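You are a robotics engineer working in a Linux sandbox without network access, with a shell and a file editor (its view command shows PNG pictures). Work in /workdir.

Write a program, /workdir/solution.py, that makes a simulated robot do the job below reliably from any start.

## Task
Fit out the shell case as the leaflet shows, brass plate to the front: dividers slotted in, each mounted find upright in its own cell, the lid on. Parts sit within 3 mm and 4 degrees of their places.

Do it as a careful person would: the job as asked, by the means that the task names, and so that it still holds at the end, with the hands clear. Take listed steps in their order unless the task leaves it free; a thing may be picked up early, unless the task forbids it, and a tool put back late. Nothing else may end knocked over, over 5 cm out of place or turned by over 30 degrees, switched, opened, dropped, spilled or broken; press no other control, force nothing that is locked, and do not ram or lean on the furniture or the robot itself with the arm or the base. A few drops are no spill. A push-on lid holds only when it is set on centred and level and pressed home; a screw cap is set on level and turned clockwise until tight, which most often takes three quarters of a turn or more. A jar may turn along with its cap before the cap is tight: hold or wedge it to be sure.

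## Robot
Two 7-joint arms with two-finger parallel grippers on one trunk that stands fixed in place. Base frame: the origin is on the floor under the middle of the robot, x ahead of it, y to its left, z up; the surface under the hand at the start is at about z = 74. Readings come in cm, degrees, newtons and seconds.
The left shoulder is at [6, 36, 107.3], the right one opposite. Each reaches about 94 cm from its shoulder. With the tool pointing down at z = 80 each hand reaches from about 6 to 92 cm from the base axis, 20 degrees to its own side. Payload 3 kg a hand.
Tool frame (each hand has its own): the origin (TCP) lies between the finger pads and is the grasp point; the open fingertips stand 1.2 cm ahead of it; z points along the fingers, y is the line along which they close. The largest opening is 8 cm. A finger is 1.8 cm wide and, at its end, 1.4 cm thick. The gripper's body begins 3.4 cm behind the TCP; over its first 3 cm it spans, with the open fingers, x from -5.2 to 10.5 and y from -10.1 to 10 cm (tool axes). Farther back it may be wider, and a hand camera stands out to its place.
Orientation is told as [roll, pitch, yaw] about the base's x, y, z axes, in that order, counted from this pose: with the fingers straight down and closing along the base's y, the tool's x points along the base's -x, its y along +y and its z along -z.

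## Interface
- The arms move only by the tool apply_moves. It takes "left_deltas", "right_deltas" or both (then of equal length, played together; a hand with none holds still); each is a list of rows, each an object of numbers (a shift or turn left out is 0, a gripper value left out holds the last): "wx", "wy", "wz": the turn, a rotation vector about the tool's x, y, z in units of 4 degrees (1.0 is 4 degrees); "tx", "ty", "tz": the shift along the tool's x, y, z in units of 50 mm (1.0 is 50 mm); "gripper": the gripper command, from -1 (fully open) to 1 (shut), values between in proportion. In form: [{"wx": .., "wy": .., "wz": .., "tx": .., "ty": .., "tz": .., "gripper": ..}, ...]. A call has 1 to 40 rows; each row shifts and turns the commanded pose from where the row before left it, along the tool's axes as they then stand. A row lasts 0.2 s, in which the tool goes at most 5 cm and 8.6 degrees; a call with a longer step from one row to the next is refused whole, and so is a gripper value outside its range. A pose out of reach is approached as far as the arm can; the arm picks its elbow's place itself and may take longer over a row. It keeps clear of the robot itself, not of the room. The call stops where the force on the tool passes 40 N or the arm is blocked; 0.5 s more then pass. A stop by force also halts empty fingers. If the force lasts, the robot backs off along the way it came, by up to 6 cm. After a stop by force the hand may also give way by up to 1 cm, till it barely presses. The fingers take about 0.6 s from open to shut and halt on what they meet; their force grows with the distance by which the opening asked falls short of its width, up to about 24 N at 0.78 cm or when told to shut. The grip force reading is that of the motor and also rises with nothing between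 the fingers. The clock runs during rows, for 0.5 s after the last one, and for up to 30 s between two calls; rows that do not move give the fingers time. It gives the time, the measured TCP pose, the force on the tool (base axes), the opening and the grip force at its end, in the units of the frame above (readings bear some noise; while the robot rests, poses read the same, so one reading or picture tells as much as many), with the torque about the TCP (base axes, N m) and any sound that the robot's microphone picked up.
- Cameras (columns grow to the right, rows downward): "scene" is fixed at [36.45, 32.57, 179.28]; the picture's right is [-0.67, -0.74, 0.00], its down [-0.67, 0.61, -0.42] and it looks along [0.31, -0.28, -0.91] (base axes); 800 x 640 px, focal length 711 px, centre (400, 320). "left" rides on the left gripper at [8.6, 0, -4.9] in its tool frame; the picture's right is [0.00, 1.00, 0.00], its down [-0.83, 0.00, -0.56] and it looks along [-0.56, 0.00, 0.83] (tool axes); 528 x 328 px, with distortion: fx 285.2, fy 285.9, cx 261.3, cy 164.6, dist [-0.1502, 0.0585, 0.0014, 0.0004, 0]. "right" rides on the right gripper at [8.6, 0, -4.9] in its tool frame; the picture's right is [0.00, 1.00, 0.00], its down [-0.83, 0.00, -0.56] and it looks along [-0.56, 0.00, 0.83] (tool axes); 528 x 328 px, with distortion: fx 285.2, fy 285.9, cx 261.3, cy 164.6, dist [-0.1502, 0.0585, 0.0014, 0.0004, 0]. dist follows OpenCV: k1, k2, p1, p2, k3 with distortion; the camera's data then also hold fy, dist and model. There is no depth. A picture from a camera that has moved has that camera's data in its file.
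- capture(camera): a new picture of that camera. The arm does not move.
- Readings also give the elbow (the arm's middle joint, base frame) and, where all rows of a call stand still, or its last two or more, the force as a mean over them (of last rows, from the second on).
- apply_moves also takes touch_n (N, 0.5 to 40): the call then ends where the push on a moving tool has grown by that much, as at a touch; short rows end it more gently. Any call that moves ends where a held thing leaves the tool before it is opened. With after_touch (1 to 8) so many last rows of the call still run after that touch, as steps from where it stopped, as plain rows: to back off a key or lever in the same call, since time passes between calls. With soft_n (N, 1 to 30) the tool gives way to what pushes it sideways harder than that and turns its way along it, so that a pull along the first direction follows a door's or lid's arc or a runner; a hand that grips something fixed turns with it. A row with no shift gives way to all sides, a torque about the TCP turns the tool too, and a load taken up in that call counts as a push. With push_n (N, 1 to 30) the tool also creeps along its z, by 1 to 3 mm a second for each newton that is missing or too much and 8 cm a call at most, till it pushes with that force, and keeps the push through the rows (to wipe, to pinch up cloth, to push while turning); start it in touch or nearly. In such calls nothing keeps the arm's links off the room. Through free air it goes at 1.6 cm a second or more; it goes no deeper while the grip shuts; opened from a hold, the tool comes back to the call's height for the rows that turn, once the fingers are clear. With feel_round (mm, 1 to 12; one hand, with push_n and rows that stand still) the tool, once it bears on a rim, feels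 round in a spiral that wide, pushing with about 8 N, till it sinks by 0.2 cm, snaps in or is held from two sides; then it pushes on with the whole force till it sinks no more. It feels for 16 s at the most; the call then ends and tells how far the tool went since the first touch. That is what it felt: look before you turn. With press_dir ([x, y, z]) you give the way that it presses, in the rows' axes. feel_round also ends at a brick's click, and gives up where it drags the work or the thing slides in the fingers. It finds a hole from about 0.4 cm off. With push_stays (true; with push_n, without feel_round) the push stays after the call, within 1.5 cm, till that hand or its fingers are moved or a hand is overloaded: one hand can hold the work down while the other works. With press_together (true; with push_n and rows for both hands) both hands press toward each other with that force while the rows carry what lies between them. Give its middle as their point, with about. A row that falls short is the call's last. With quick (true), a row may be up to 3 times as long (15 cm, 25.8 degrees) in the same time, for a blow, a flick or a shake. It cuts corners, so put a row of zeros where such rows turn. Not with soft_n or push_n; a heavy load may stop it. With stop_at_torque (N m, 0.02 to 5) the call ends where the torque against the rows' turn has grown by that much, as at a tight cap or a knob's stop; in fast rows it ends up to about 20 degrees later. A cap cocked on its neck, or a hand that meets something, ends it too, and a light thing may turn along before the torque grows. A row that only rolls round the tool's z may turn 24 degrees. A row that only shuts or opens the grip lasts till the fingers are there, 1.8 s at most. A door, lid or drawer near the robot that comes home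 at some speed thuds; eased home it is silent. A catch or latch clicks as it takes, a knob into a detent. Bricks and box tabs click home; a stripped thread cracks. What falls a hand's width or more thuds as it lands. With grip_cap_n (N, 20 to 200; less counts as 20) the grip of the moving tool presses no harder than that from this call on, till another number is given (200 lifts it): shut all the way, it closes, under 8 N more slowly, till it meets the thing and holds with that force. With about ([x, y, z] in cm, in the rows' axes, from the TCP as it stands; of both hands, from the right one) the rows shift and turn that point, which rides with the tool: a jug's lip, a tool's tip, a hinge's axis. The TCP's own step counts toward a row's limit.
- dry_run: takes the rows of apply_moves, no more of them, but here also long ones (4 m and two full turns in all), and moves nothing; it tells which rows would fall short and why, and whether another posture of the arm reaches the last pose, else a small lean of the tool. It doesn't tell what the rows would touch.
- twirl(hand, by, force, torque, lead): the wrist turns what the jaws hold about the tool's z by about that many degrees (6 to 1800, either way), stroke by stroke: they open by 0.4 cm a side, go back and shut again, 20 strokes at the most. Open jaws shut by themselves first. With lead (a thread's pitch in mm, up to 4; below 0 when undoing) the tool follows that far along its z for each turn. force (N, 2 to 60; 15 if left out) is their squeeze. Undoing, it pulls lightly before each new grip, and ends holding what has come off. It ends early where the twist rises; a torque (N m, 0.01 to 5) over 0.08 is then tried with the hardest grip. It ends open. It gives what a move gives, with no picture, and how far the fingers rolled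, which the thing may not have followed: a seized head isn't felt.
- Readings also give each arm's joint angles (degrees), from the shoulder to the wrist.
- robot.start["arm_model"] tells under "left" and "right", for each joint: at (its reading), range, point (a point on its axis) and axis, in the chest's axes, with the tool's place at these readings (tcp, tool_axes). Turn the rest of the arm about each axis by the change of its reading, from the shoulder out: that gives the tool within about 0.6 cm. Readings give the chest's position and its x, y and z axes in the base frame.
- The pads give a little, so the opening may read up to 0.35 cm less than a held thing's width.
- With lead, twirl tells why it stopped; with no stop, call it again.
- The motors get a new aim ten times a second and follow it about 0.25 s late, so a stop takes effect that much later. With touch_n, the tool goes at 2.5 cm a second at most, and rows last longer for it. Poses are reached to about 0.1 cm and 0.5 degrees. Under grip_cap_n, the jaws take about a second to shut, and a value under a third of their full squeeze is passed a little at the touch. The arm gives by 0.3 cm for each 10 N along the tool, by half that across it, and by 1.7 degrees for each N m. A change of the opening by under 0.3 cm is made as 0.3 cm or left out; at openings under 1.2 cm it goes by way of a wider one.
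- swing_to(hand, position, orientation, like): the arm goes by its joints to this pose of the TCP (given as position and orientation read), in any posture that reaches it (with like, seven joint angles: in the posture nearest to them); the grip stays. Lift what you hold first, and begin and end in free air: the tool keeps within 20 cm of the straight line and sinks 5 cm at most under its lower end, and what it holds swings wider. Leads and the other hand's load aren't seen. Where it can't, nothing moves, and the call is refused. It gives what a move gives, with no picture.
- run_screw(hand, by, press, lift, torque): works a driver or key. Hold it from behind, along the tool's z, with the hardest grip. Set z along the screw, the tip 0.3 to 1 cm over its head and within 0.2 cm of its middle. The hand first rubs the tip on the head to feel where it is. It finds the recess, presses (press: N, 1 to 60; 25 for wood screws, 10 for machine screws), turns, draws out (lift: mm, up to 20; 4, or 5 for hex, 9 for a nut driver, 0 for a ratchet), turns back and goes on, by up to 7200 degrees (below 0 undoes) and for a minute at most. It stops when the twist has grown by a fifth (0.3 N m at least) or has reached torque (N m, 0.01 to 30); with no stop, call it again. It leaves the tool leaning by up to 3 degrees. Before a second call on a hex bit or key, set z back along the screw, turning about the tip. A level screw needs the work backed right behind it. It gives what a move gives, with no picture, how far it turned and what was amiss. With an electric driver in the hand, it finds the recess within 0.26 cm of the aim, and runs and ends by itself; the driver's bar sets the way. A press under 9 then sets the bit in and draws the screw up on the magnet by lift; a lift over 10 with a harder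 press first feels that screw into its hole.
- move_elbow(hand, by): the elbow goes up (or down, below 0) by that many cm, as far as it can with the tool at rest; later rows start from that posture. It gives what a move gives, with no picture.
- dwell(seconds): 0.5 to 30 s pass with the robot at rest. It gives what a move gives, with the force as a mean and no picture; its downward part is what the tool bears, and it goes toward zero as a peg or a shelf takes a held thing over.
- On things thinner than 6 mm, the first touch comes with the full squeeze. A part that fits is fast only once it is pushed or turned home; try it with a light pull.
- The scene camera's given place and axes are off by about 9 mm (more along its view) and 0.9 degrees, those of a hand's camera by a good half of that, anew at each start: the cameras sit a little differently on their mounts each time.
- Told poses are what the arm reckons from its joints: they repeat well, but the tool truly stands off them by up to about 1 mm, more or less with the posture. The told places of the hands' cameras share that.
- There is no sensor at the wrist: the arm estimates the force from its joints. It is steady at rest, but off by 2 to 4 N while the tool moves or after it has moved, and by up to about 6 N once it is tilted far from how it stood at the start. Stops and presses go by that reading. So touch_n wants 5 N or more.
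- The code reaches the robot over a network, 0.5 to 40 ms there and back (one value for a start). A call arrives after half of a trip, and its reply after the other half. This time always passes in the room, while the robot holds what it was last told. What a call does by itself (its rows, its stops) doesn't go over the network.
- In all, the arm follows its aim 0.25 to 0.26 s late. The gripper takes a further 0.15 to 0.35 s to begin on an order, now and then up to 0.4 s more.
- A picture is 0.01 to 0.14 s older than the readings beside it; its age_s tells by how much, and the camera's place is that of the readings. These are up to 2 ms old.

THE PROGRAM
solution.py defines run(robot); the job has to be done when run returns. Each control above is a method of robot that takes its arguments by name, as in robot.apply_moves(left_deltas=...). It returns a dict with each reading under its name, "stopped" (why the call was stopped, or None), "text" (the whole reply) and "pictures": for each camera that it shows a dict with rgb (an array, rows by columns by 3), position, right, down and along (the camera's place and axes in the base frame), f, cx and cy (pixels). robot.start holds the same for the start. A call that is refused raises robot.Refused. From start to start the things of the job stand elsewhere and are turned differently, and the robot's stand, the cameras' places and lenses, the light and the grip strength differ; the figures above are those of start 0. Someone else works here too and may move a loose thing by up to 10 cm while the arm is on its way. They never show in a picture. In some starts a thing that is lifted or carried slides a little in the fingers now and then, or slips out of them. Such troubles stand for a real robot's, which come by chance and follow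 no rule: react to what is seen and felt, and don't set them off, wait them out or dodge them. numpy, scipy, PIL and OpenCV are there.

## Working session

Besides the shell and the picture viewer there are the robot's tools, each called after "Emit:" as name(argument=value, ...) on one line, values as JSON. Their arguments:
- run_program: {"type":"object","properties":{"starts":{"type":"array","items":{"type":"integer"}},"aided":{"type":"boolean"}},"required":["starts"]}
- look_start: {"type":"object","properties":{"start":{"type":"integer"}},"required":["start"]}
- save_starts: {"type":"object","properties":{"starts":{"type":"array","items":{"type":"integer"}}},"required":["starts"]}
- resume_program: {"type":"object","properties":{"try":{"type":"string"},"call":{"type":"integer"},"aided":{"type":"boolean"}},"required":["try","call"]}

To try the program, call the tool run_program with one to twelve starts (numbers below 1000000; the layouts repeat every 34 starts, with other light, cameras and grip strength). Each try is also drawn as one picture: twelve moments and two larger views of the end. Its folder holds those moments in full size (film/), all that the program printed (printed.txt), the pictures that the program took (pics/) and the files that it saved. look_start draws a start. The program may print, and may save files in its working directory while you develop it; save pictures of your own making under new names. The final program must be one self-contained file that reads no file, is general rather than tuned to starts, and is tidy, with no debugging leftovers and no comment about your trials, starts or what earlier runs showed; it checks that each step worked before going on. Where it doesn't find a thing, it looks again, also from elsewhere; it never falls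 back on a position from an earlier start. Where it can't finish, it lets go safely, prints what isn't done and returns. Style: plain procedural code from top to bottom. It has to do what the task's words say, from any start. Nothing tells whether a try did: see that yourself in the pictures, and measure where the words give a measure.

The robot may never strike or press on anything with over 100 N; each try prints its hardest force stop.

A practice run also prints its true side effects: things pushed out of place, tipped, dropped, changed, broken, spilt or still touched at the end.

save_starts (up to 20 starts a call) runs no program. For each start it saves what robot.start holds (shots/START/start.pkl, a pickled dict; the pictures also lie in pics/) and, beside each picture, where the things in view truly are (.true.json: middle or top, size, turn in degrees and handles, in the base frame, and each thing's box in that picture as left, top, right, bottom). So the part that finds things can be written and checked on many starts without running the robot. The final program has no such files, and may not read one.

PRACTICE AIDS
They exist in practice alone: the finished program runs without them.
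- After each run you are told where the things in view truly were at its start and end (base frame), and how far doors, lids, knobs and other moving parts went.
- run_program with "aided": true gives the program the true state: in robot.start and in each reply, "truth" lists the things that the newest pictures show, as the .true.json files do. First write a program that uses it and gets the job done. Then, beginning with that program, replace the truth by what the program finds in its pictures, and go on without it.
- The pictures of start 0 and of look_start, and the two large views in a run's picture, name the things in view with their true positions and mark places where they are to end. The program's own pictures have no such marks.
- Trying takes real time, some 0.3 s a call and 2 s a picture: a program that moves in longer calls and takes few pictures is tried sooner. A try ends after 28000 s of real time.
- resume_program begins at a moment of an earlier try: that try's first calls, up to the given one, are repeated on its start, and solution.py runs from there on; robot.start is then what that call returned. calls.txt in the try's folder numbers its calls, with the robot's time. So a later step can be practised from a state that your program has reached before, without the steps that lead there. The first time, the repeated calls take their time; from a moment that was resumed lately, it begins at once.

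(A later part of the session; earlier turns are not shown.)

```bash
cd /workdir && cat src/h_dividers.py
```

```text
# ---------------------------------------------------------------- the dividers

def half_turned(pose, turn):
    return pose @ flat_pose((0, 0, 0), turn)


def divider_hold(kind, ahead, height):
    """The tool on a divider's faces, its camera toward the -y end, which lies that far ahead."""
    return tool_pose((0, ahead - DIVIDER_LENGTH[kind] / 2, height), 90)


def turn_into_slot(hand, slot, hold):
    """The half turn with which a hand best brings a divider to its slot; None if it gets there with neither."""
    turn = max((0, 180), key=lambda turn: spare_reach(hand, half_turned(slot_pose(slot), turn) @ hold))
    return turn if spare_reach(hand, half_turned(slot_pose(slot), turn) @ hold) > 0.6 else None


def sees_end(hand, ahead):
    """Whether the end of a divider that a hand holds shows in its camera's picture."""
    return ahead < CAMERA_PLACE[0] - 0.85 + world["mount"][hand][4:] @ (-CAMERA_AXIS[2], CAMERA_AXIS[0])


def ways_into_slot(slot, pose, gap=DIVIDER_GAP, choices=2):
    """Hands, grips and turns that take an upright divider from a pose to a slot, the best first."""
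    kind = slot[0]
    ways = []
    for hand, flip, ahead, height, turn in product(SIDE, (0, 180), ENDS_AHEAD[kind][:choices], DIVIDER_GRIPS, (0, 180)):
        hold = divider_hold(kind, ahead, height)
        pick, place = half_turned(pose, flip) @ hold, half_turned(slot_pose(slot), turn) @ hold
        spare = min(spare_reach(hand, pick), spare_reach(hand, place))
        if spare > 0.6:
            swing = abs(tool_angles(hand, pick)[1] - tool_angles(hand, place)[1])
            merit = (min(room_round(pick, gap, kind), 0.3) - height / 10 + ahead / 50 + 0.1 * sees_end(hand, ahead)
                     - swing / 5000 + min(spare, 2) / 50)
            ways.append((merit, hand, half_turned(pose, flip), hold, turn))
    return sorted(ways, key=lambda way: -way[0])


def draw_board_near(kind):
    """Pulls a board nearer till a hand reaches its far divider from straight above."""
    hand = world["stock"][kind]
    slot = next(slot for slot in reversed(SLOTS) if slot[0] == kind)
    for _ in range(3):
        for distance in np.arange(0, MOST_PULL, 0.5):
            if ways_into_slot(slot, holder_rows(kind)[-1] @ pose_of((0.2 - distance, 0, 0)), choices=1):
                break
        if distance == 0:
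            return
        slide_board(hand, -distance - 0.6)


def locate_divider(kind):
    hand = world["stock"][kind]
    holders = carried(world["boards"][hand], (HOLDERS_AHEAD[0], 0, 2))

    def nearest(view):
        note_finds(view)
        world["lid"] = lid_in(view, world["lid"])
        return next((pose for pose in spot_dividers(view, kind, hand)
                     if all(np.linalg.norm(pose[:3, 3] - point) > 2 for point in world["loose"][kind])), None)

    return seek(f"a {kind} divider", hand, holders + (-2, 0, 0), nearest, 30)


def take_divider(hand, kind, pose, hold):
    """Grips a divider and lifts it from its holders; tells whether it is in the hand."""
    set_gap(hand, DIVIDER_GAP)
    travel(hand, pose @ pose_of((0, -2, 4.5)) @ hold)
    view = look(hand)
    seen = fit_outline([view], pose, divider_outline(kind), (0, 0, 0.5, 0.3, 0.3, 0), (12, 6))[0]
    seen, share, _ = fit_outline([view], seen, end_outline(kind, ANY_CHANGE), (0, 0, 0.5, 0.3, 0.3, 0), (4, 2))
    print("   hover", view["n"], ps(inverse(pose) @ seen), round(share, 2), _)
    if share < 0.5 or apart(seen, pose)[0] > 0.7:
        return False
    if move(hand, seen @ pose_of(UP * 2.5) @ hold, seen @ hold, step=0.5, touch_n=TOUCH):
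        settle(hand, seen @ hold)
        gap = grasp(hand); st(hand, "gripped")
        if DIVIDER_WIDTHS[0] < gap < DIVIDER_WIDTHS[1]:
            rise(hand, seen[2, 3] + hold[2, 3] + 1.5, step=0.3)
            rise(hand, DIVIDER_CARRY)
            return True
        set_gap(hand, DIVIDER_GAP)
    rise(hand, CLEAR)
    return False


def hover_over_case(hand, goal, height, screens):
    """Carries a part to the pose that goal() gives, and looks whether the case still stands there."""
    for _ in range(3):
        travel(hand, at_height(goal(), height), height, step=3)
        view = look(hand)
        view["screens"] = screens(view["tool"])
        if check_case(view):
            return
        see_case(hand)
    raise Trouble("the case cannot be made out")


def divider_on_wall(view, kind, rough):
    """The pose of a divider that stands on a wall of the case, under the hand."""
    outline, spread = end_outline(kind, MORE_TEAL), (0, 0, 0.5, 0.15, 0.5, 0)
    fits = [fit_outline([view], rough @ pose_of((0, slid, 0)), outline, spread, (width, 10, 3, 2))
            for slid, width in ((0, 30), (0, 10), (0.6, 14), (-0.6, 14), (1.2, 14))]
    fits = [fit for fit in fits if fit[1] > 0.5 and abs((inverse(rough) @ fit[0])[0, 3]) < 0.3]
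    fit = max(fits, key=lambda fit: fit[1] + 0.2 * (fit[2][4] < 0.1) - apart(fit[0], rough)[0] / 5, default=[rough])
    print("   held", view["n"], ps(inverse(rough) @ fit[0]), fit[1:])
    return fit[0]


def gauge_divider(hand, slot, turn, hold, height):
    """Stands the held divider on a wall, which levels it, and gives the tool's pose on it."""
    kind, place, yaw = slot

    def on_wall():
        middle = np.sign(place) * np.add(CASE_HALF, CASE_INSIDE) / 2
        tops = [world["case"] @ flat_pose((*side * middle, CASE_HEIGHT), yaw + turn) for side in (-1, 1)]
        return max(tops, key=lambda top: spare_reach(hand, top @ hold)) @ hold

    hover_over_case(hand, on_wall, height, lambda tool: [divider_box(kind, tool @ inverse(hold))])
    move(hand, shifted(on_wall(), 0.3 * UP), step=0.3, touch_n=TOUCH)
    move(hand, shifted(on_wall(), -1.2 * UP), step=0.1, touch_n=JAM)
    rough = tool_now(hand) @ inverse(tool_pose((0, *hold[1:3, 3]), 90)); print("   on wall", ps(inverse(on_wall() @ inverse(hold)) @ rough))
    pose = divider_on_wall(look(hand), kind, flat_pose((*rough[:2, 3], TABLE + CASE_HEIGHT), yaw_of(rough)))
    hold = inverse(pose) @ tool_now(hand)
    rise(hand, tool_now(hand)[2, 3] + 0.8, step=0.4)
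    return hold


def lower_divider(hand, slot, turn, hold):
    """Lets one end into its slot and pushes it home, then the other; tells whether the divider slid down."""
    def stage(height, back, slant=0.0, aside=0.0, swing=0.0):
        """The tool with the divider's -y end raised, drawn back and set aside, and its other end lifted and swung."""
        end = pose_of((0, -DIVIDER_LENGTH[slot[0]] / 2, 0))
        moved = pose_of((aside, back, height), turned((slant, 0, swing)))
        return half_turned(slot_pose(slot), turn) @ end @ moved @ inverse(end) @ hold

    def rub(start, *stages):
        """Rubs what rests on an edge to and fro, so that it drops into its slot."""
        slack = world["aim"][hand] @ inverse(stage(*start))
        move(hand, *[slack @ stage(*each) for each in stages], step=0.1, turn=0.4, touch_n=JAM)

    above, inside = (CASE_DEPTH + 0.5, 0.15, 3), CASE_DEPTH - 0.55
    hover_over_case(hand, lambda: stage(*above), stage(*above)[2, 3], lambda tool: [divider_box(slot[0], tool @ inverse(hold))])
    settle(hand, stage(*above), 0.035)
    for start, *stages in (
            [(inside + 0.2, 0.15, 3, aside) for aside in (0, 0.25, -0.25, 0)],
            [(inside, 0.15, 3), (inside, -0.25, 3)],
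            [(inside, -0.2), (inside - 0.1, -0.2, 0, 0, 1.5), (inside - 0.3, -0.2, 0, 0, -1.5), (inside - 0.4, -0.2)]):
        creep(hand, stage(*start))
        rub(start, *stages); print("   step", ps(hold @ inverse(stage(0, 0)) @ tool_now(hand) @ inverse(hold)), reading(hand, "wrist_force"))
    for _ in range(2):
        creep(hand, stage(-0.2, -0.17)); print("   step D", ps(hold @ inverse(stage(0, 0)) @ tool_now(hand) @ inverse(hold)), reading(hand, "wrist_force"))
        if (tool_now(hand) - stage(0, 0))[2, 3] < 0.25:
            return True
    return False


def seat_divider(slot, hand, turn, hold):
    """Puts the held divider into its slots and lets it go; one that missed them hangs askew and is carried higher."""
    height = DIVIDER_CARRY
    for aside, along in ((0, 0), (0, 0), (0.15, 0), (-0.15, 0), (0, -0.15), (0, 0.15), (0.3, -0.1), (-0.3, -0.1)):
        hold = gauge_divider(hand, slot, turn, hold, height)
        if lower_divider(hand, slot, turn, shifted(hold, (aside, along, 0))):
            set_gap(hand, DIVIDER_GAP)
            rise(hand, CLEAR, step=0.5)
            return
        look(hand); pt(slot[0])
        height = DIVIDER_CARRY + 4
        rise(hand, height, step=0.3)
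    raise Trouble(f"a {slot[0]} divider does not go into its slots")


def locate_loose_divider(slot, point):
    """The pose of a divider that has left the fingers near a point, be it in its slot or not."""
    near = [np.array([*point[:2], TABLE + 2]) + offset for offset in ((0, 0, 0), (-5, 8, 0), (5, -8, 0))]
    for target in near + table_places(point):
        hand = nearer_hand(target)
        views = [look_from_afar(hand, target, 30, bearing(hand, target) / 3 + yaw, lean) for yaw, lean in ((-40, -4), (0, 28), (40, -4))]
        note_finds(views[1])
        world["lid"] = lid_in(views[1], world["lid"])
        world["case"] = case_in(views[1], world["case"])
        pose = spot_loose_divider(views, slot, target)
        print("FALLEN", views[0]["n"], None if pose is None else ps(pose @ pose_of(UP * 1.3))); pt(slot[0])
        if pose is not None:
            return pose
    raise Trouble(f"a {slot[0]} divider is nowhere to be seen")


def grip_fallen(hand, tool, gap, width):
    """Comes down along the tool's axis, grips something that wide and lifts it; tells whether it did."""
    set_gap(hand, gap)
    above = tool @ pose_of(-3.5 * UP)
    travel(hand, above, CLEAR + 2)
    settle(hand, above)
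    creep(hand, tool, step=0.35)
    st(hand, "at fallen %.2f" % apart(tool_now(hand), tool)[0])
    if (apart(tool_now(hand), tool)[0] < 0.5 and abs(set_gap(hand, max(width - 0.7, 0), grip_cap_n=20) - width) < 0.4
            and abs(grasp(hand, grip_cap_n=200) - width) < 0.3):
        st(hand, "gripped")
        rise(hand, tool[2, 3] + 3, step=0.4)
        rise(hand, CLEAR + 2)
        return True
    st(hand, "missed")
    set_gap(hand, gap, grip_cap_n=200)
    move(hand, above, step=0.5)
    return False


def ways_to_hand_over(slot, pose):
    """For a lying divider: a hand that takes it by its edges, and how the other hand then gets it by its faces."""
    kind = slot[0]
    ways = []
    for giver, flip, from_end, camera in product(SIDE, (0, 180), (0.7, 1.3, 2.2, 3.5, 4.5, 5.7), (1, -1)):
        lying = half_turned(pose, flip)
        down, along = np.array([-np.sign(lying[2, 0]), 0, 0]), np.array([0, camera, 0])
        grip = pose_of((0, DIVIDER_LENGTH[kind] / 2 - from_end, DIVIDER_HEIGHT / 2) + down * (DIVIDER_THICK / 2 + 0.15 - FINGERTIP),
                       np.array([along, np.cross(down, along), down]).T)
        ahead, or_else = ENDS_AHEAD[kind]
        apart_enough = DIVIDER_LENGTH[kind] - from_end - ahead > 9
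        hold = divider_hold(kind, ahead if apart_enough and sees_end(OTHER[giver], ahead) else or_else, DIVIDER_GRIPS[0])
        meeting = min((pose_of(HANDOVER, turned((45 * SIDE[giver], 0, 0)) @ turned(UP * yaw)) for yaw in (90, -90)),
                      key=lambda each: (each @ grip)[2, 2])
        turn = turn_into_slot(OTHER[giver], slot, hold)
        if turn is not None and spare_reach(giver, lying @ grip) > 0.4:
            room = room_round(shifted(lying @ grip, 0.45 * UP), LYING_GAP)
            if room > 0.03:
                ways.append((min(room, 0.25) + 0.03 * camera - abs(from_end - 2) / 50, giver, lying, grip, meeting, hold, turn))
    return sorted(ways, key=lambda way: -way[0])


def hand_over(giver, gives, takes, squeeze, widths):
    """The other hand takes a part over in the air, closing toward a gap; tells whether it has it."""
    taker = OTHER[giver]
    rise(giver, HANDOVER[2] - 4, step=3)
    move(giver, gives, step=3, turn=5, rest=3)
    settle(giver, gives)
    set_gap(taker, 7.5)
    move(taker, takes @ pose_of(-9 * UP), takes @ pose_of(-3 * UP), step=3, rest=3)
    settle(taker, takes @ pose_of(-3 * UP))
    st(giver, "giver %.2f %.2f" % apart(tool_now(giver), gives)); look(taker)
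    taken = creep(taker, takes, step=0.5) and widths[0] < grasp(taker, squeeze) < widths[1]
    st(taker, "taker %.2f %.2f" % apart(tool_now(taker), takes))
    leaver, world["holding"] = (giver, taker) if taken else (taker, giver)
    set_gap(leaver, max(widths[1] + 1.5, 4.5))
    back = world["aim"][leaver] @ pose_of(-8 * UP)
    move(leaver, back, step=1.5)
    move(leaver, shifted(back, (0, SIDE[leaver] * 20, 0)))
    park(leaver)
    return taken


def squared_up(pose):
    """The upright or lying pose by which a loose divider is gripped, and by how much it leans off that."""
    roll = np.degrees(np.arctan2(pose[2, 0], pose[2, 2]))
    lean = roll if abs(roll) < 40 else roll - 90 * np.sign(roll)
    rest = lean if abs(lean) < 13 else lean - 12 * np.sign(lean)
    middle = pose_of(UP * DIVIDER_HEIGHT / 2)
    return nudged(pose @ middle, (0, rest, 0, 0, 0, 0)) @ inverse(middle), abs(rest)


def ways_for_loose(slot, pose):
    """The ways to take a loose divider for which the fingers have room."""
    level, lean = squared_up(pose)
    if tilt_of(level) > 45:
        return ways_to_hand_over(slot, level)
    gap = DIVIDER_GAP + np.radians(lean) * DIVIDER_HEIGHT
    return [(*way, gap) for way in ways_into_slot(slot, level, gap) if room_round(way[2] @ way[3], gap) > 0]


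def take_loose_divider(kind, way):
    """Picks up a divider however it rests; gives the hand, its turn and its hold, or None if that failed."""
    if tilt_of(way[2]) <= 45:
        _, hand, pose, hold, turn, gap = way
        return (hand, turn, hold) if grip_fallen(hand, pose @ hold, gap, DIVIDER_THICK) else None
    _, giver, pose, grip, meeting, hold, turn = way
    if not grip_fallen(giver, pose @ grip, LYING_GAP, DIVIDER_HEIGHT):
        return None
    if not any(hand_over(giver, meeting @ grip, meeting @ hold, 0.0, DIVIDER_WIDTHS) for _ in range(2)):
        raise Trouble(f"a {kind} divider cannot be handed over")
    return OTHER[giver], turn, hold


def shift_divider(kind, pose, attempt):
    """Slides a divider that the fingers cannot take: nearer if it is out of reach, or else along its length."""
    middle = pose @ pose_of(UP * DIVIDER_HEIGHT / 2)
    level = flat_pose(middle[:3, 3] - 0.1 * UP, wrapped(heading(middle[:3, 1]) - 90, 180))
    hand, end = nearer_hand(level[:3, 3]), DIVIDER_LENGTH[kind] / 2
    before = world["boards"][hand]

    def room(side):
        return min(room_round(level @ tool_pose((0, side * y, FINGERTIP + 0.4)), 0) for y in (-end - 2.3, end + 1.5, end + 3.5))

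    if spare_reach(hand, level @ tool_pose((0, 0, FINGERTIP))) < 0.5:
        shove(hand, level @ pose_of((DIVIDER_HEIGHT / 2, 0, 0)), (-3, 0, 0), force=JAM)
    else:
        side = max((-SIDE[hand], SIDE[hand])[::(-1) ** (attempt // 3)], key=lambda side: min(room(side), 0.1))
        shove(hand, level @ pose_of((0, -side * end, 0)), (0, 4.5 * side, 0), 0.1, JAM)
    survey(hand)
    world["drawn"][hand] += (before - world["boards"][hand])[0, 3]


def take_stock_divider(slot, attempt):
    """Takes a divider from its holders; gives the hand, its turn and its hold, or None if that failed."""
    ways = ways_into_slot(slot, locate_divider(slot[0]))
    if not ways:
        draw_board_near(slot[0])
        return None
    merit, hand, pose, hold, turn = ways[attempt // 2 % len(ways)]
    print("divider", slot, hand, "merit %.2f" % merit, ps(pose), hold[2, 3], turn)
    return (hand, turn, hold) if take_divider(hand, slot[0], pose, hold) else None


def sits_in_slot(slot, pose):
    ends = [(0, side * DIVIDER_LENGTH[slot[0]] / 2, DIVIDER_HEIGHT / 2) for side in (-1, 1)]
    seen = carried(inverse(slot_pose(slot)) @ pose, ends)
    return np.all(np.abs(seen[seen[:, 1].argsort()] - ends) < (0.6, 3.0, 0.6)) and tilt_of(pose) < 30


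def slot_divider(slot):
    """Fits a divider into a slot; one that was dropped goes first, if the fingers can get at it."""
    kind, loose, misses = slot[0], world["loose"][slot[0]], 0
    for attempt in range(14):
        pose, ways = None, []
        if loose:
            pose = locate_loose_divider(slot, loose.pop())
            if sits_in_slot(slot, pose):
                world["slotted"].append(slot); print("RESULT divider", ps(inverse(slot_pose(slot)) @ pose))
                return
            loose.append(pose[:3, 3])
            ways = [] if misses > 1 and squared_up(pose)[1] > 3 else ways_for_loose(slot, pose); print("   ways", [float(round(way[0], 2)) for way in ways[:6]], "tilt %.0f" % tilt_of(pose))
        if not ways and world["taken"][kind] == len(HOLDERS_AHEAD):
            shift_divider(kind, pose, attempt)
            misses = 0
            continue
        try:
            held = take_loose_divider(kind, ways[attempt // 3 % len(ways)]) if ways else take_stock_divider(slot, attempt)
            if held is None:
                misses += 1
                continue
            seat_divider(slot, *held)
            left_at = slot_pose(slot)
        except Slipped as slip:
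            left_at = slip.args[0] @ pose_of((-2, 0, 0))
        if ways:
            loose.pop()
        else:
            world["taken"][kind] += 1
        loose.append(left_at[:3, 3])
    raise Trouble(f"a {kind} divider does not go into its slots")
```

```bash
cd /workdir && python3 sr.py 061_start139 | cut -c1-260; echo ------; python3 sr.py 061_start140 | cut -c1-260
```

```text
== runs/061_start139

D white sand dollar 80 [ 71.86 -20.6   83.4 ] 
    v64 T([65.2,-30.9,75.7],0) S 1.10 [ 65.15 -30.91  75.59] tilt 8 
    v68 T([65.2,-30.9,75.7],0) S 1.15 [ 65.23 -30.88  75.57] tilt 12 
D purple scallop 0 [ 61.49 -18.27  81.4 ] 
    v77 T([58.7,-19.8,75.5],131) S 1.08 [ 58.79 -19.46  75.67] tilt 125 w8 r y75 t-17,5 s143 gripped 3.93; 
    EVENT elbow left [29.79, 58.31, 106.8] [122.4, -88.5, -99.3, 128.5, 18.0, 20.4, -114.0] [57.9, 4.4, 97.01] giver 3.93; taker 0.09 3.7; 
    LOST purple scallop there is no room to set the purple scallop down 
    EVENT call 463 t=798 left [58.25 -3.24 93.87 | y -51.27 t -50.61 -40.31] gap 4.49  ['thud', 'heard: thud'] 
D yellow cockle 0 [ 61.47 -21.57  81.4 ] .
    v88 T([65.9,-19.6,75.3],134) S 0.92 [ 65.85 -19.24  75.69] tilt 131 ..
    v100 T([65.9,-19.6,75.3],134) S 1.21 [57.78 -0.58 79.39] tilt 151 w466 r y45 t8,8 s150 gripped 3.74; giver 3.74; taker 0.14 3.76; 
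    EVENT elbow right [27.21, -57.1, 120.3] [-60.6, 63.1, 79.9, 137.0, 126.2, 28.2, -111.3] [53.82, -6.76, 96.94] 
    EVENT elbow right [12.2, -65.1, 120.79] [-94.0, 62.9, 83.2, 148.1, 78.3, 28.2, -70.9] [53.66, -26.78, 96.86] 
    LOST yellow cockle there is no room to set the yellow cockle down 
    EVENT call 560 t=983 left [58.13 1.59 92.88 | y -48.42 t -45.24 -42.45] gap 4.56  ['thud', 'heard: thud'] 
D orange starfish 0 [ 70.92 -20.11  81.4 ] 
    v108 T([70.7,-21.7,75.8],0) S 1.46 [ 70.68 -21.64  75.33] tilt 6 
D beige whelk 70 [ 65.39 -23.26  83.15] 
    v117 T([63.9,-27.3,76.1],0) S 1.66 [ 63.89 -27.34  75.3 ] tilt 7 
D pink scallop 0 [ 68.89 -17.01  81.4 ] 
    v126 T([68.8,-18.8,74.9],168) S 1.24 [ 64.98 -18.84  75.29] tilt 168 w5 r y90 t0,0 s168 missed 1.35 4.81; 
    v130 T([68.8,-18.8,74.9],167) S 1.29 [ 68.77 -18.68  75.27] tilt 169 w9 r y90 t0,0 s170 missed 1.62 4.81; 
    v134 T([69.0,-18.8,74.9],165) S 1.26 [ 65.07 -18.83  75.29] tilt 169 w5 r y-75 t0,0 s170 missed 1.06 4.81; 
    v138 T([69.0,-18.8,74.9],165) S 1.26 [ 68.99 -18.73  75.22] tilt 169 w9 r y90 t18,-0 s152 missed 1.94 4.81; 
    v142 T([69.0,-18.8,74.9],165) S 1.26 [ 65.08 -18.81  75.29] tilt 162 w7 r y105 t0,0 s164 missed 1.09 4.81; 
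    v146 T([69.0,-18.8,74.9],165) S 1.24 [ 69.   -18.74  75.23] tilt 168 w9 r y105 t17,5 s151 missed 1.73 4.81; 
    v150 T([69.0,-18.8,74.9],165) S 1.25 [ 65.09 -18.83  75.27] tilt 168 w5 r y90 t-18,0 s173 missed 1.12 4.81; 
    v154 T([69.0,-18.8,74.9],165) S 1.28 [ 69.   -18.7   75.24] tilt 167 w9 r y90 t0,0 s168 missed 1.64 4.81; 
    LOST pink scallop the pink scallop lies where the fingers cannot take it 
D brown cockle 0 [ 62.7  -17.75  81.4 ] 
    v160 T([61.3,-18.8,74.9],160) S 1.20 [ 61.22 -18.7   75.35] tilt 170 w0 
    LOST brown cockle the brown cockle lies where the fingers cannot take it 
D blue sea glass 0 [ 65.97 -18.13  81.4 ] 
    v166 T([62.4,-26.4,75.6],0) S 1.51 [ 62.41 -26.39  75.33] tilt 6 
    v170 T([62.4,-26.4,75.6],0) S 1.52 [ 62.45 -26.39  75.33] tilt 7 
D green sea glass 0 [ 62.59 -18.59  81.4 ] 
    v181 T([63.1,-18.4,76.5],160) S 1.20 [ 59.71 -18.6   75.52] tilt 171 w0 
    LOST green sea glass the green sea glass lies where the fingers cannot take it 
------
== runs/061_start140

D white sand dollar 0 [71.68 -7.64 81.4 ] ...........
    LOST white sand dollar the white sand dollar is nowhere to be seen 
D purple scallop 70 [62.24 -8.86 83.15] 
    v127 T([55.9,-10.7,75.8],0) S 1.33 [ 55.92 -10.62  75.39] tilt 5 w31 r y60 t0,0 s5 gripped 3.66; set 3.66; 
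    v131 T([57.6,-23.5,75.8],0) S 1.41 [ 57.55 -23.37  75.47] tilt 7 
D yellow cockle 80 [61.11 -9.52 83.4 ] 
    v140 T([61.4,-9.2,75.5],17) S 1.14 [61.37 -9.24 75.23] tilt 10 w10 r y90 t0,0 s8 gripped 3.67; set 3.67; 
    v144 T([66.2,-20.1,75.9],0) S 1.46 [ 66.19 -20.04  75.39] tilt 4 
D green sea glass 0 [61.89 -7.88 81.4 ] 
    v153 T([62.8,-8.6,74.8],0) S 0.93 [62.85 -8.48 74.56] tilt 12 ..........
    LOST green sea glass the green sea glass is nowhere to be seen 
D orange starfish 0 [72.26 -9.32 81.4 ] 
    v199 T([68.4,-18.8,75.8],0) S 1.55 [ 68.43 -18.77  75.32] tilt 5 
    v203 T([68.4,-18.8,75.8],0) S 1.45 [ 68.42 -18.71  75.39] tilt 7 
    EVENT call 888 t=1626 left [51.28 0.58 83.77 | y -24.51 t 26.62 57.98] gap 4.64  ['thud, thud', 'heard: thud, thud'] 
D beige whelk 70 [64.38 -9.65 83.15] ...........
    LOST beige whelk the beige whelk is nowhere to be seen 
D brown cockle 80 [ 61.06 -13.18  83.4 ] 
    v259 T([58.2,-15.8,75.7],160) S 1.68 [ 58.27 -15.9   76.09] tilt 156 w295 r y-75 t0,0 s156 gripped 3.67; 
    EVENT elbow left [29.29, 58.61, 103.52] [121.3, -94.4, -99.7, 128.8, 3.9, 19.7, -104.2] [58.0, 4.51, 96.82] giver 3.67; taker 0.03 3.66; set 3.64; 
    EVENT call 1065 t=2002 left [57.62 -4.12 89.26 | y -42.68 t -35.89 -24.40] gap 4.85  ['thud', 'heard: thud'] 
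    v264 T([58.1,-0.6,77.6],164) S 1.05 [57.99 -0.32 78.03] tilt 160 
    v268 T([58.1,-0.6,77.6],164) S 1.33 [57.97 -0.34 78.02] tilt 160 w74 r y0 t12,0 s170 missed 0.13 4.78; 
    v272 T([58.1,-0.6,77.6],164) S 1.35 [57.97 -0.34 78.02] tilt 160 w74 l y180 t12,-0 s170 gripped 3.67; 
    EVENT call 1116 t=2120 right [52.59 -20.79 97.86 | y 58.86 t 49.71 -30.26] gap 7.48 stopped in row 14 (right hand): the arm was blocked; the commanded 
    EVENT elbow right [16.11, -60.61, 126.28] [94.4, -53.7, -87.6, 158.7, 13.7, -8.5, -81.4] [52.6, -20.87, 97.86] 
    EVENT call 1117 t=2121 right [52.63 -19.52 97.84 | y 58.81 t 49.89 -30.35] gap 7.48 stopped in row 2 (right hand): the arm was blocked; the commanded  
    EVENT call 1118 t=2123 right [53.55 -15.75 97.85 | y 63.52 t 56.72 -27.44] gap 7.48 stopped in row 3 (right hand): the arm was blocked; the commanded  giver 3.67; taker 0.06 3.66; set 3.66; 
    EVENT call 1143 t=2156 right [57.71 -9.44 88.11 | y 29.54 t 15.42 -25.74] gap 4.76  ['thud', 'heard: thud'] 
    v277 T([55.7,-8.3,74.9],152) S 1.01 [56.47 -7.79 74.  ] tilt 167 
    v281 T([55.7,-8.3,74.9],152) S 1.27 [56.05 -7.62 74.93] tilt 151 w0 
    LOST brown cockle the brown cockle lies where the fingers cannot take it 
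D blue sea glass 70 [ 71.81 -29.68  83.15] 
    v287 T([68.5,-33.0,75.6],0) S 1.60 [ 68.5  -32.94  75.27] tilt 7 
D pink scallop 70 [ 58.71 -21.01  83.15] 
    v298 T([59.3,-8.2,75.0],0) S 1.09 [59.74 -7.56 74.32] tilt 61 
    v302 T([59.3,-8.2,75.0],0) S 1.21 [55.08 -8.15 75.27] tilt 153 w3 r y45 t0,0 s154 gripped 3.71; giver 3.71; taker 0.02 3.67; set 3.67; 
    EVENT call 1302 t=2426 left [57.00 -3.66 92.54 | y -54.92 t -49.27 -34.60] gap 4.78  ['thud', 'heard: thud'] 
    v307 T([59.3,-8.2,75.0],0) S 1.28 [59.05  0.67 78.3 ] tilt 164 
    v311 T([59.3,-8.2,75.0],0) S 1.36 [59.02  0.42 78.42] tilt 156 w295 l y165 t12,-3 s164 missed 0.11 4.78; 
    v315 T([59.3,-8.2,75.0],0) S 1.32 [58.99  0.43 78.42] tilt 156 w295 r y165 t12,-3 s165 gripped 3.67; giver 3.67; taker 0.09 3.71; set 3.69; 
    v320 T([59.3,-8.2,75.0],0) S 1.14 [59.27 -8.01 74.78] tilt 41 
    v324 T([59.3,-8.2,75.0],0) S 1.11 [59.24 -8.03 74.88] tilt 14 w0 
    LOST pink scallop the pink scallop lies where the fingers cannot take it 
```

```bash
cd /workdir && cat src/e_parts.py src/dbg.py; cat mk.sh full.py e32.py
```

```text
# ---------------------------------------------------------------- the parts' outlines

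# Weights of red, green, blue and warmth that rise across an edge.
LESS_TEAL = (1.0, 0.0, -1.0, 0.0)
MORE_TEAL = (-1.0, 0.0, 1.0, 0.0)
WARMER = (0.0, 0.0, 0.0, 1.0)
GREENER = (-0.5, 1.0, -0.5, 0.0)
LESS_BROWN = (-0.2, 1.0, 0.0, 0.0)
LESS_BLUE = (0.0, 0.0, -1.0, 0.0)
BRIGHTER = (0.4, 0.4, 0.2, 0.0)
DARKER = (-0.3, -0.5, -0.3, 0.0)
ANY_CHANGE = (0.0, 0.0, 0.0, 0.0)
ON_TABLE = (0, 0, 3, 2, 2, 0)


def walls():
    """For each wall of an upright box: its axis, its outward direction and its direction."""
    return [(k, side * np.eye(3)[k], np.eye(3)[1 - k]) for k in (0, 1) for side in (-1, 1)]


def box_outline(eye, half, bottom, top, colour, spacing=0.4):
    """The silhouette of an upright box as seen from the eye."""
    edges = []
    for k, outward, along in walls():
        facing = eye @ outward > half[k]
        edges.append(straight_edge(outward * half[k] + UP * (bottom if facing else top), along,
                                   max(half[1 - k] - 0.4, 0.4 * half[1 - k]), outward, colour, spacing))
        for side in (-1, 1):
            if facing and side * eye @ along < half[1 - k]:
                corner = outward * half[k] + side * along * half[1 - k] + UP * (top + bottom) / 2
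                edges.append(straight_edge(corner, UP, 0.35 * (top - bottom), side * along, colour, 0.3))
    return np.vstack(edges)


def slab_outline(eye, half):
    """The silhouette of a bright box round the origin, from whichever side it is seen."""
    edges = []
    for k, first, second in product(range(3), (-1, 1), (-1, 1)):
        along, one, other = np.roll(np.eye(3), -k, 0) * np.array([[1], [first], [second]])
        if (eye @ one > half @ np.abs(one)) != (eye @ other > half @ np.abs(other)):
            edges.append(straight_edge((one + other) * half, along, half[k] - 0.12, one + other, DARKER, 0.3))
    return np.vstack(edges)


def sighted_at(points, eye, height):
    """Where the lines from the eye to the points pass a height."""
    return points + (eye - points) * ((height - points[:, 2]) / (eye[2] - points[:, 2]))[:, None]


def inside_case(edges, eye):
    """Those edges that the eye sees through the case's opening."""
    at_rim = sighted_at(edges[:, :3], eye, CASE_HEIGHT)
    return edges[(edges[:, 2] >= CASE_HEIGHT) | (np.abs(at_rim[:, :2]) < np.array(CASE_INSIDE) - 0.15).all(1)]


def case_outline(eye):
    """The case's silhouette, and the border of what shows of its floor between the slots."""
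    inner = []
    for k, outward, along in walls():
        base = outward * CASE_INSIDE[k] + UP * (CASE_HEIGHT if eye @ outward > CASE_INSIDE[k] else CASE_FLOOR + 0.02)
        inner += [straight_edge(base + along * cell * CELL_PITCH[1 - k], along, CELL_PITCH[1 - k] / 2 - 0.7, -outward, LESS_TEAL)
                  for cell in (-1, 0, 1)]
    return np.vstack([box_outline(eye, CASE_HALF, 0, CASE_HEIGHT, LESS_TEAL), inside_case(np.vstack(inner), eye)])


def empty_case_outline(eye):
    """The case with the labels on its floor."""
    labels = [straight_edge(np.array([row * CELL_PITCH[0] + LABEL_AHEAD, column * CELL_PITCH[1], CASE_FLOOR])
                            + outward * LABEL_HALF[k], along, LABEL_HALF[1 - k] - 0.25, outward, LESS_BLUE, 0.7)
              for k, outward, along in walls() for row in (-1, 0, 1) for column in (-1, 0, 1)]
    return np.vstack([case_outline(eye), inside_case(np.vstack(labels), eye)])


def grid_outline(eye):
    """The edges of the tops of the four dividers in the case."""
    return np.vstack([straight_edge(outward * (CELL_PITCH[k] + side * DIVIDER_THICK) / 2 + UP * (CASE_FLOOR + DIVIDER_HEIGHT),
                                    along, CASE_INSIDE[1 - k] - 1, side * outward, DARKER)
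                      for k, outward, along in walls() for side in (-1, 1)])


def lid_outline(eye, bottom=LID_LIP, top=LID_TOP):
    inside = np.array(CASE_HALF) - LID_FRAME
    inner = [straight_edge(outward * inside[k] + UP * top, along, inside[1 - k] - 0.5, -outward,
                           LESS_TEAL if eye @ outward > inside[k] else DARKER) for k, outward, along in walls()]
    return np.vstack([box_outline(eye, CASE_HALF, bottom, top, LESS_TEAL), *inner])


def shut_case_outline(eye):
    return lid_outline(eye, 0, CASE_HEIGHT - LID_LIP + LID_TOP)


def board_outline(eye):
    return box_outline(eye, BOARD_HALF, 0, BOARD_THICK, WARMER, 0.8)


def divider_outline(kind):
    return lambda eye: box_outline(eye, (DIVIDER_THICK / 2, DIVIDER_LENGTH[kind] / 2), 0, DIVIDER_HEIGHT, WARMER, 0.3)


def end_outline(kind, colour):
    """The silhouette of a divider toward its -y end, as seen from above that end."""
    across, along, _ = np.eye(3)
    end, half = -DIVIDER_LENGTH[kind] / 2, DIVIDER_THICK / 2

    def outline(eye):
        sides = [straight_edge((side * half, end + 3, 0 if side * eye[0] > half else DIVIDER_HEIGHT),
                               along, 2.8, side * across, LESS_BLUE, 0.12) for side in (-1, 1)]
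        return np.vstack([straight_edge((0, end, 0), across, 0.12, -along, colour, 0.015), *sides])
    return outline


def finger_outline(eye):
    """The ends and backs of the open fingers' dark pads, in tool axes."""
    _, along, ahead = np.eye(3)
    return np.vstack([edges for side in (-1, 1) for edges in (
        straight_edge((FINGER_HALF, side * (MAX_GAP / 2 + PAD_THICK), 0.2), ahead, 0.55, side * along, BRIGHTER, 0.1),
        straight_edge((FINGER_HALF, side * (MAX_GAP / 2 + 0.55), PAD_END), along, 0.3, ahead, BRIGHTER, 0.06))])


def mount_outline(eye):
    """The silhouette of a find's dark mount."""
    angles = np.radians(np.arange(0, 360, 7.5))
    outward = np.stack([np.cos(angles), np.sin(angles), 0 * angles], 1)
    facing = outward @ eye - MOUNT_RADIUS
    rim = (MOUNT_RADIUS - 0.02) * outward + np.where(facing > 0, 0, MOUNT_HEIGHT)[:, None] * UP
    return edge(rim, np.cross(UP, outward), outward, BRIGHTER)


def loose_mount_outline(eye):
    """The silhouette of a mount round the origin, from whichever side it is seen."""
    outward = mount_outline(UP)[:, 6:9]
    face = -np.sign((outward @ eye - MOUNT_RADIUS) * eye[2])
    return edge((MOUNT_RADIUS - 0.02) * outward + np.outer(face, UP) * MOUNT_HEIGHT / 2, np.cross(UP, outward), outward, LESS_BROWN)


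def round_outline(name):
    """What shows of a find however it is turned: its mount, or the scallop that hides the mount."""
    if "scallop" not in name:
        return mount_outline
    outward = unit(mount_outline(UP)[:, :3] * (1, 1, 0))
    return lambda eye: edge(1.8 * outward + RIM_HEIGHT * UP, np.cross(UP, outward), outward, GREENER)


def shell_corners(name):
    """The corners of a shell's rim, anticlockwise."""
    kind = name.split()[-1]
    corners = np.array(SHELL_RIM[kind if kind in HINGE else name])
    if kind in HINGE:
        corners = np.vstack([corners[:-1], corners[:0:-1] * (1, -1)])
    if name in FIVEFOLD:
        corners = np.vstack([corners @ turned(UP * 72 * k)[:2, :2].T for k in range(5)])
    return np.c_[corners, np.full(len(corners), RIM_HEIGHT)]


def beyond_rim(name, places):
    """How far places, given as x + iy, lie outside a shell's rim, counted from its middle."""
    corners = shell_corners(name) @ (1, 1j, 0)
    rim = np.linspace(corners, np.roll(corners, -1), 8, endpoint=False).ravel()
    return np.abs(places) - np.interp(np.angle(places), np.angle(rim), np.abs(rim), period=2 * np.pi)


def shell_outline(name):
    corners = shell_corners(name)
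    colour = GREENER if "scallop" in name else DARKER
    rim = [straight_edge((a + b) / 2, unit(b - a), 0.35 * np.linalg.norm(b - a), np.cross(unit(b - a), UP), colour, 0.1)
           for a, b in zip(corners, np.roll(corners, -1, 0))]
    return lambda eye: np.vstack(rim)


def find_outline(name):
    """A find as seen from above: the shell's rim, and the mount where it shows beyond that."""
    corners, rim = shell_corners(name)[:, :2].astype(np.float32), shell_outline(name)

    def outline(eye):
        mount = mount_outline(eye)
        level = sighted_at(mount[:, :3], eye, RIM_HEIGHT)
        inside = [cv2.pointPolygonTest(corners, (x, y), True) for x, y, _ in level.tolist()]
        return np.vstack([rim(eye), mount[np.array(inside) < -0.12]])
    return outline


def ring_colours(view, pose, height, radii):
    """The colours on rings round a find's middle at every half degree, and their places as x + iy."""
    places = np.outer(radii, np.exp(1j * np.radians(np.arange(0, 360, 0.5))))
    points = np.stack([places.real, places.imag, np.full(places.shape, height)], -1)
    return top_view(view, carried(pose, points))[0], places


def shell_turn(view, name, pose):
    """By about how much a find is turned against the given pose, from a view from above."""
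    kind = name.split()[-1]
    if kind in HINGE:
        radii = np.arange(0.5, 1.35, 0.025)
        colours, places = ring_colours(view, pose, 1.7, radii)
        shade = ndimage.gaussian_filter(np.log(colours.sum(-1) + 1), (1, 3), mode=("nearest", "wrap"))
        slope = np.gradient(shade, radii, axis=0) + 1j * np.gradient(shade, np.radians(0.5), axis=1) / radii[:, None]
        seen = -slope ** 2 / (np.abs(slope) ** 2 + np.median(np.abs(slope)) ** 2)
        ribs = (places - HINGE[kind]) / places
        expected = (ribs / np.abs(ribs)) ** 2 * (np.abs(places - HINGE[kind]) > 0.7)
    elif name == "white sand dollar":
        colours, places = ring_colours(view, pose, 1.8, np.arange(0.4, 1.0, 0.025))
        seen = ndimage.grey_closing(colours.sum(-1), (1, 31), mode="wrap") - colours.sum(-1)
        expected = np.cos(5 * (np.angle(places) - np.radians(PETAL_ANGLE)))
    else:
        colours, places = ring_colours(view, pose, RIM_HEIGHT, np.arange(0.3, 1.8, 0.025))
        low, high = np.percentile(colours.max(-1), (12, 88))
        seen = np.clip(4 * (colours.max(-1) - low) / (high - low) - 0.8, 0, 1)
        expected = beyond_rim(name, places) < 0
    match = np.fft.ifft(np.fft.fft(seen) * np.fft.fft(expected).conj()).real.sum(0)
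    return wrapped(0.5 * match.argmax(), 72 if name in FIVEFOLD else 360)


def fit_find(view, name, pose, outline):
    """A find's pose from a view from above, and the share of its outline that was matched."""
    for widths in ((5, 3), (3, 2, 1.5)):
        pose = nudged(pose, (0, 0, shell_turn(view, name, pose), 0, 0, 0))
        pose, share, _ = fit_outline([view], pose, outline, (0, 0, 4 * ("dollar" not in name), 1, 1, 0.05), widths)
    return pose, share


# ---- development shim
import pickle as _pk, base64 as _b64, zlib as _zl
_n = [0]; _calls = [0]
class _Counter:
    def __init__(self, robot): self._r = robot
    def __getattr__(self, k):
        f = getattr(self._r, k)
        if not callable(f) or isinstance(f, type): return f
        def g(*a, **kw):
            _calls[0] += 1
            return f(*a, **kw)
        return g
def _keep(): return {k: x for k, x in world.items() if k not in ("robot", "reply")}
def look(camera):
    r = world["robot"].capture(camera=camera)
    picture = r["pictures"][camera]
    v = view_of(picture, camera) if camera == "scene" else view_of(picture, camera, tool_now(camera), reading(camera, "finger_gap"))
    _n[0] += 1
    v["n"] = _n[0]
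    world["truth"] = r.get("truth")
    _pk.dump(dict(picture=picture, camera=camera, tool=v["tool"], gap=v["gap"], world=_keep(), time=world["reply"]["time"], call=_calls[0]), open("v%03d.pkl" % _n[0], "wb"))
    return v
def mark(tag):
    print("MARK", tag, "call", _calls[0], "t=%.0f" % world["reply"]["time"])
    _pk.dump(dict(world=_keep(), call=_calls[0]), open("m_%s.pkl" % tag.replace(" ", "_"), "wb"))
np.set_printoptions(precision=2, suppress=True, linewidth=160)
def ps(T):
    t, y = tilt_and_yaw(T)
    return "[%.2f %.2f %.2f | y %.2f t %.2f %.2f]" % (*T[:3, 3], y, t[0], t[1])
def st(h, tag=""):
    print("  ", tag, h, "t=%.0f" % world["reply"]["time"], ps(tool_now(h) @ pose_of((0, 0, 0), TOOL_DOWN)), "F", reading(h, "wrist_force"), "gap", reading(h, "finger_gap"), reading(h, "grasp_force"), (world["reply"]["stopped"] or "")[:60], [v for k, v in world["reply"].items() if "sound" in k or "heard" in k] or "")
def truths(name, src=None):
    return [t for t in (src or world.get("truth") or []) if name in t["name"]]
def pt(name):
    for t in truths(name): print("      T", t["name"], t["centre"], wrapped(t["yaw"] + 90), t["tilt"])
def begin(robot, state=None):
    world.update(robot=_Counter(robot), reply=robot.start, mount={c: np.zeros(6) for c in ("left", "right", "scene")}, gains={c: np.ones(3, np.float32) for c in ("left", "right", "scene")}, skew={c: np.eye(4) for c in ("left", "right", "scene")},
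                 offset={h: np.eye(4) for h in SIDE}, boards={}, finds={}, holding=None, shut=False, stock={"long":"left","short":"right"}, lid=flat_pose((0,0,0)), placed=[], slotted=[], taken={"long":0,"short":0}, loose={"long":[],"short":[]}, drawn={"case": 0, "left": 0, "right": 0}, tag="")
    world["aim"] = {h: tool_now(h) for h in SIDE}
    if state:
        d = _pk.loads(_zl.decompress(_b64.b64decode(state))); world.update(d["world"]); _calls[0] = d["call"]
_send = send
def send(hand, rows, **options):
    stopped = _send(hand, rows, **options)
    r = world["reply"]
    snd = [str(v) for k, v in r.items() if ("sound" in k or "heard" in k) and v]
    snd += [l[:120] for l in r["text"].splitlines() if any(w in l.lower() for w in ("thud", "sound", "microph", "heard"))]
    if (stopped and "changed by as much" not in stopped) or snd:
        print("EVENT call", _calls[0], "t=%.0f" % r["time"], hand, ps(tool_now(hand) @ pose_of((0, 0, 0), TOOL_DOWN)), "gap", reading(hand, "finger_gap"), (stopped or "")[:150], snd)
    return stopped
_run = run
_slips = [0]
def dbg_slip(hand):
    at = tool_now(hand)[:3, 3]
    world["robot"].dwell(seconds=1); v = look("scene")
    T = sorted(world.get("truth") or [], key=lambda t: np.hypot(*(np.array(t["centre"]) - at)[:2]))
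    T = [t for t in T if "board" not in t["name"] and "shell case" not in t["name"]]
    _slips[0] += 1
    print("EVENT slip", _slips[0], "view", v["n"], at, "; ".join("%s %s y%d t%d" % (t["name"].replace("mounted ", ""), t["centre"], wrapped(t["yaw"] + 90), t["tilt"]) for t in T[:2]))
    mark("slip%d" % _slips[0])
_inject = dict(rng=None, left=0, at=None, held=0.0, p=0.0, span=(0, 20))
_send2 = send
def send(hand, rows, **options):
    """practice only: lets the held part go at a random moment"""
    J = _inject
    if J["rng"] is None or world["holding"] != hand or "gripper" in rows[0]:
        if world["holding"] is None: J["at"] = None
        return _send2(hand, rows, **options)
    if J["at"] is None:
        J["at"] = J["rng"].integers(*J["span"]) if J["left"] > 0 and J["rng"].random() < J["p"] else 10 ** 6
    if J["at"] >= len(rows):
        J["at"] -= len(rows)
        return _send2(hand, rows, **options)
    k = J["at"]; J["left"] -= 1; J["at"] = None
    gap = reading(hand, "finger_gap") + 0.45
    rows = [dict(r) for r in rows[:k + 4]]
    rows[k]["gripper"] = float(1 - 2 * gap / MAX_GAP)
    world["reply"] = world["robot"].apply_moves(**{f"{hand}_deltas": rows + [{"tx": 0.0}] * 4})
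    world["reply"] = world["robot"].apply_moves(**{f"{hand}_deltas": [{"gripper": float(1 - 2 * world["empty gap"] / MAX_GAP)}] * 3})
    print("EVENT injected", hand, ps(tool_now(hand) @ pose_of((0, 0, 0), TOOL_DOWN)), "gap", reading(hand, "finger_gap"))
    if reading(hand, "finger_gap") > world["empty gap"] + 0.15: J["at"] = 10 ** 6
    return "injected"
_send3 = send
_elb = {"left": 52, "right": 52}
def send(hand, rows, **options):
    s = _send3(hand, rows, **options)
    e = SIDE[hand] * reading(hand, "elbow")[1]
    if e > _elb[hand] + 2:
        _elb[hand] = e; print("EVENT elbow", hand, reading(hand, "elbow"), reading(hand, "joint angles"), reading(hand, "position"))
    return s
#!/bin/bash
# usage: mk.sh experiment.py
cd /workdir; cat src/[a-z]_*.py src/dbg.py "$@" > solution.py; python3 -m py_compile solution.py
def run(robot):
    try:
        _run(_Counter(robot))
        mark("end")
    except Exception:
        import traceback; traceback.print_exc(file=__import__("sys").stdout)
    print("\n" * 2500)
_rng = np.random.default_rng(int(__import__("time").time() * 1000) % 100000)
_into = lower_into_cell; _dropped = set()
def lower_into_cell(hand, name, hold):
    if name in _dropped: return _into(hand, name, hold)
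    _dropped.add(name)
    way = way_between(hand, world["aim"][hand], at_height(cell_pose(name) @ hold, FIND_CARRY), 0.5, 3)
    way = [p for p in way if beyond_edge(world["case"], CASE_HALF, p[:3, 3]) > 0.3]
    if not way: return _into(hand, name, hold)
    at = way[-1 - _rng.integers(min(len(way), 8))] if _rng.random() < 0.6 else way[_rng.integers(len(way))]
    near = beyond_edge(world["case"], CASE_HALF, at[:3, 3]) < 1.8
    lean = 0 if near else _rng.choice([0, 70, 80])
    at = nudged(shifted(at, UP * lean / 40), (0, lean, 0, 0, 0, 0))
    travel(hand, shifted(at, UP * (lean > 0)), FIND_CARRY); move(hand, at, step=0.5, touch_n=TOUCH)
    set_gap(hand, 4.6); print("DROP", name, lean, at[:3, 3]); mark("drop %d" % len(_dropped))
    raise Slipped(tool_now(hand))
def true_up_find(hand, name): return True
def do_job():
    look_round(); tidy_finds(); draw_work_near()
    for slot in SLOTS: slot_divider(slot)
    mark("slotted")
    for may_wait, name in product((True, False), sorted(FINDS, key=lambda n: -(FINDS.index(n) % 3))):
        try:
            if name not in world["placed"] and name not in world.setdefault("lost", []): place_find(name, may_wait)
        except Trouble as t:
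            print("LOST", name, t); world["lost"].append(name); let_go()
def put_work_back(): pass
```

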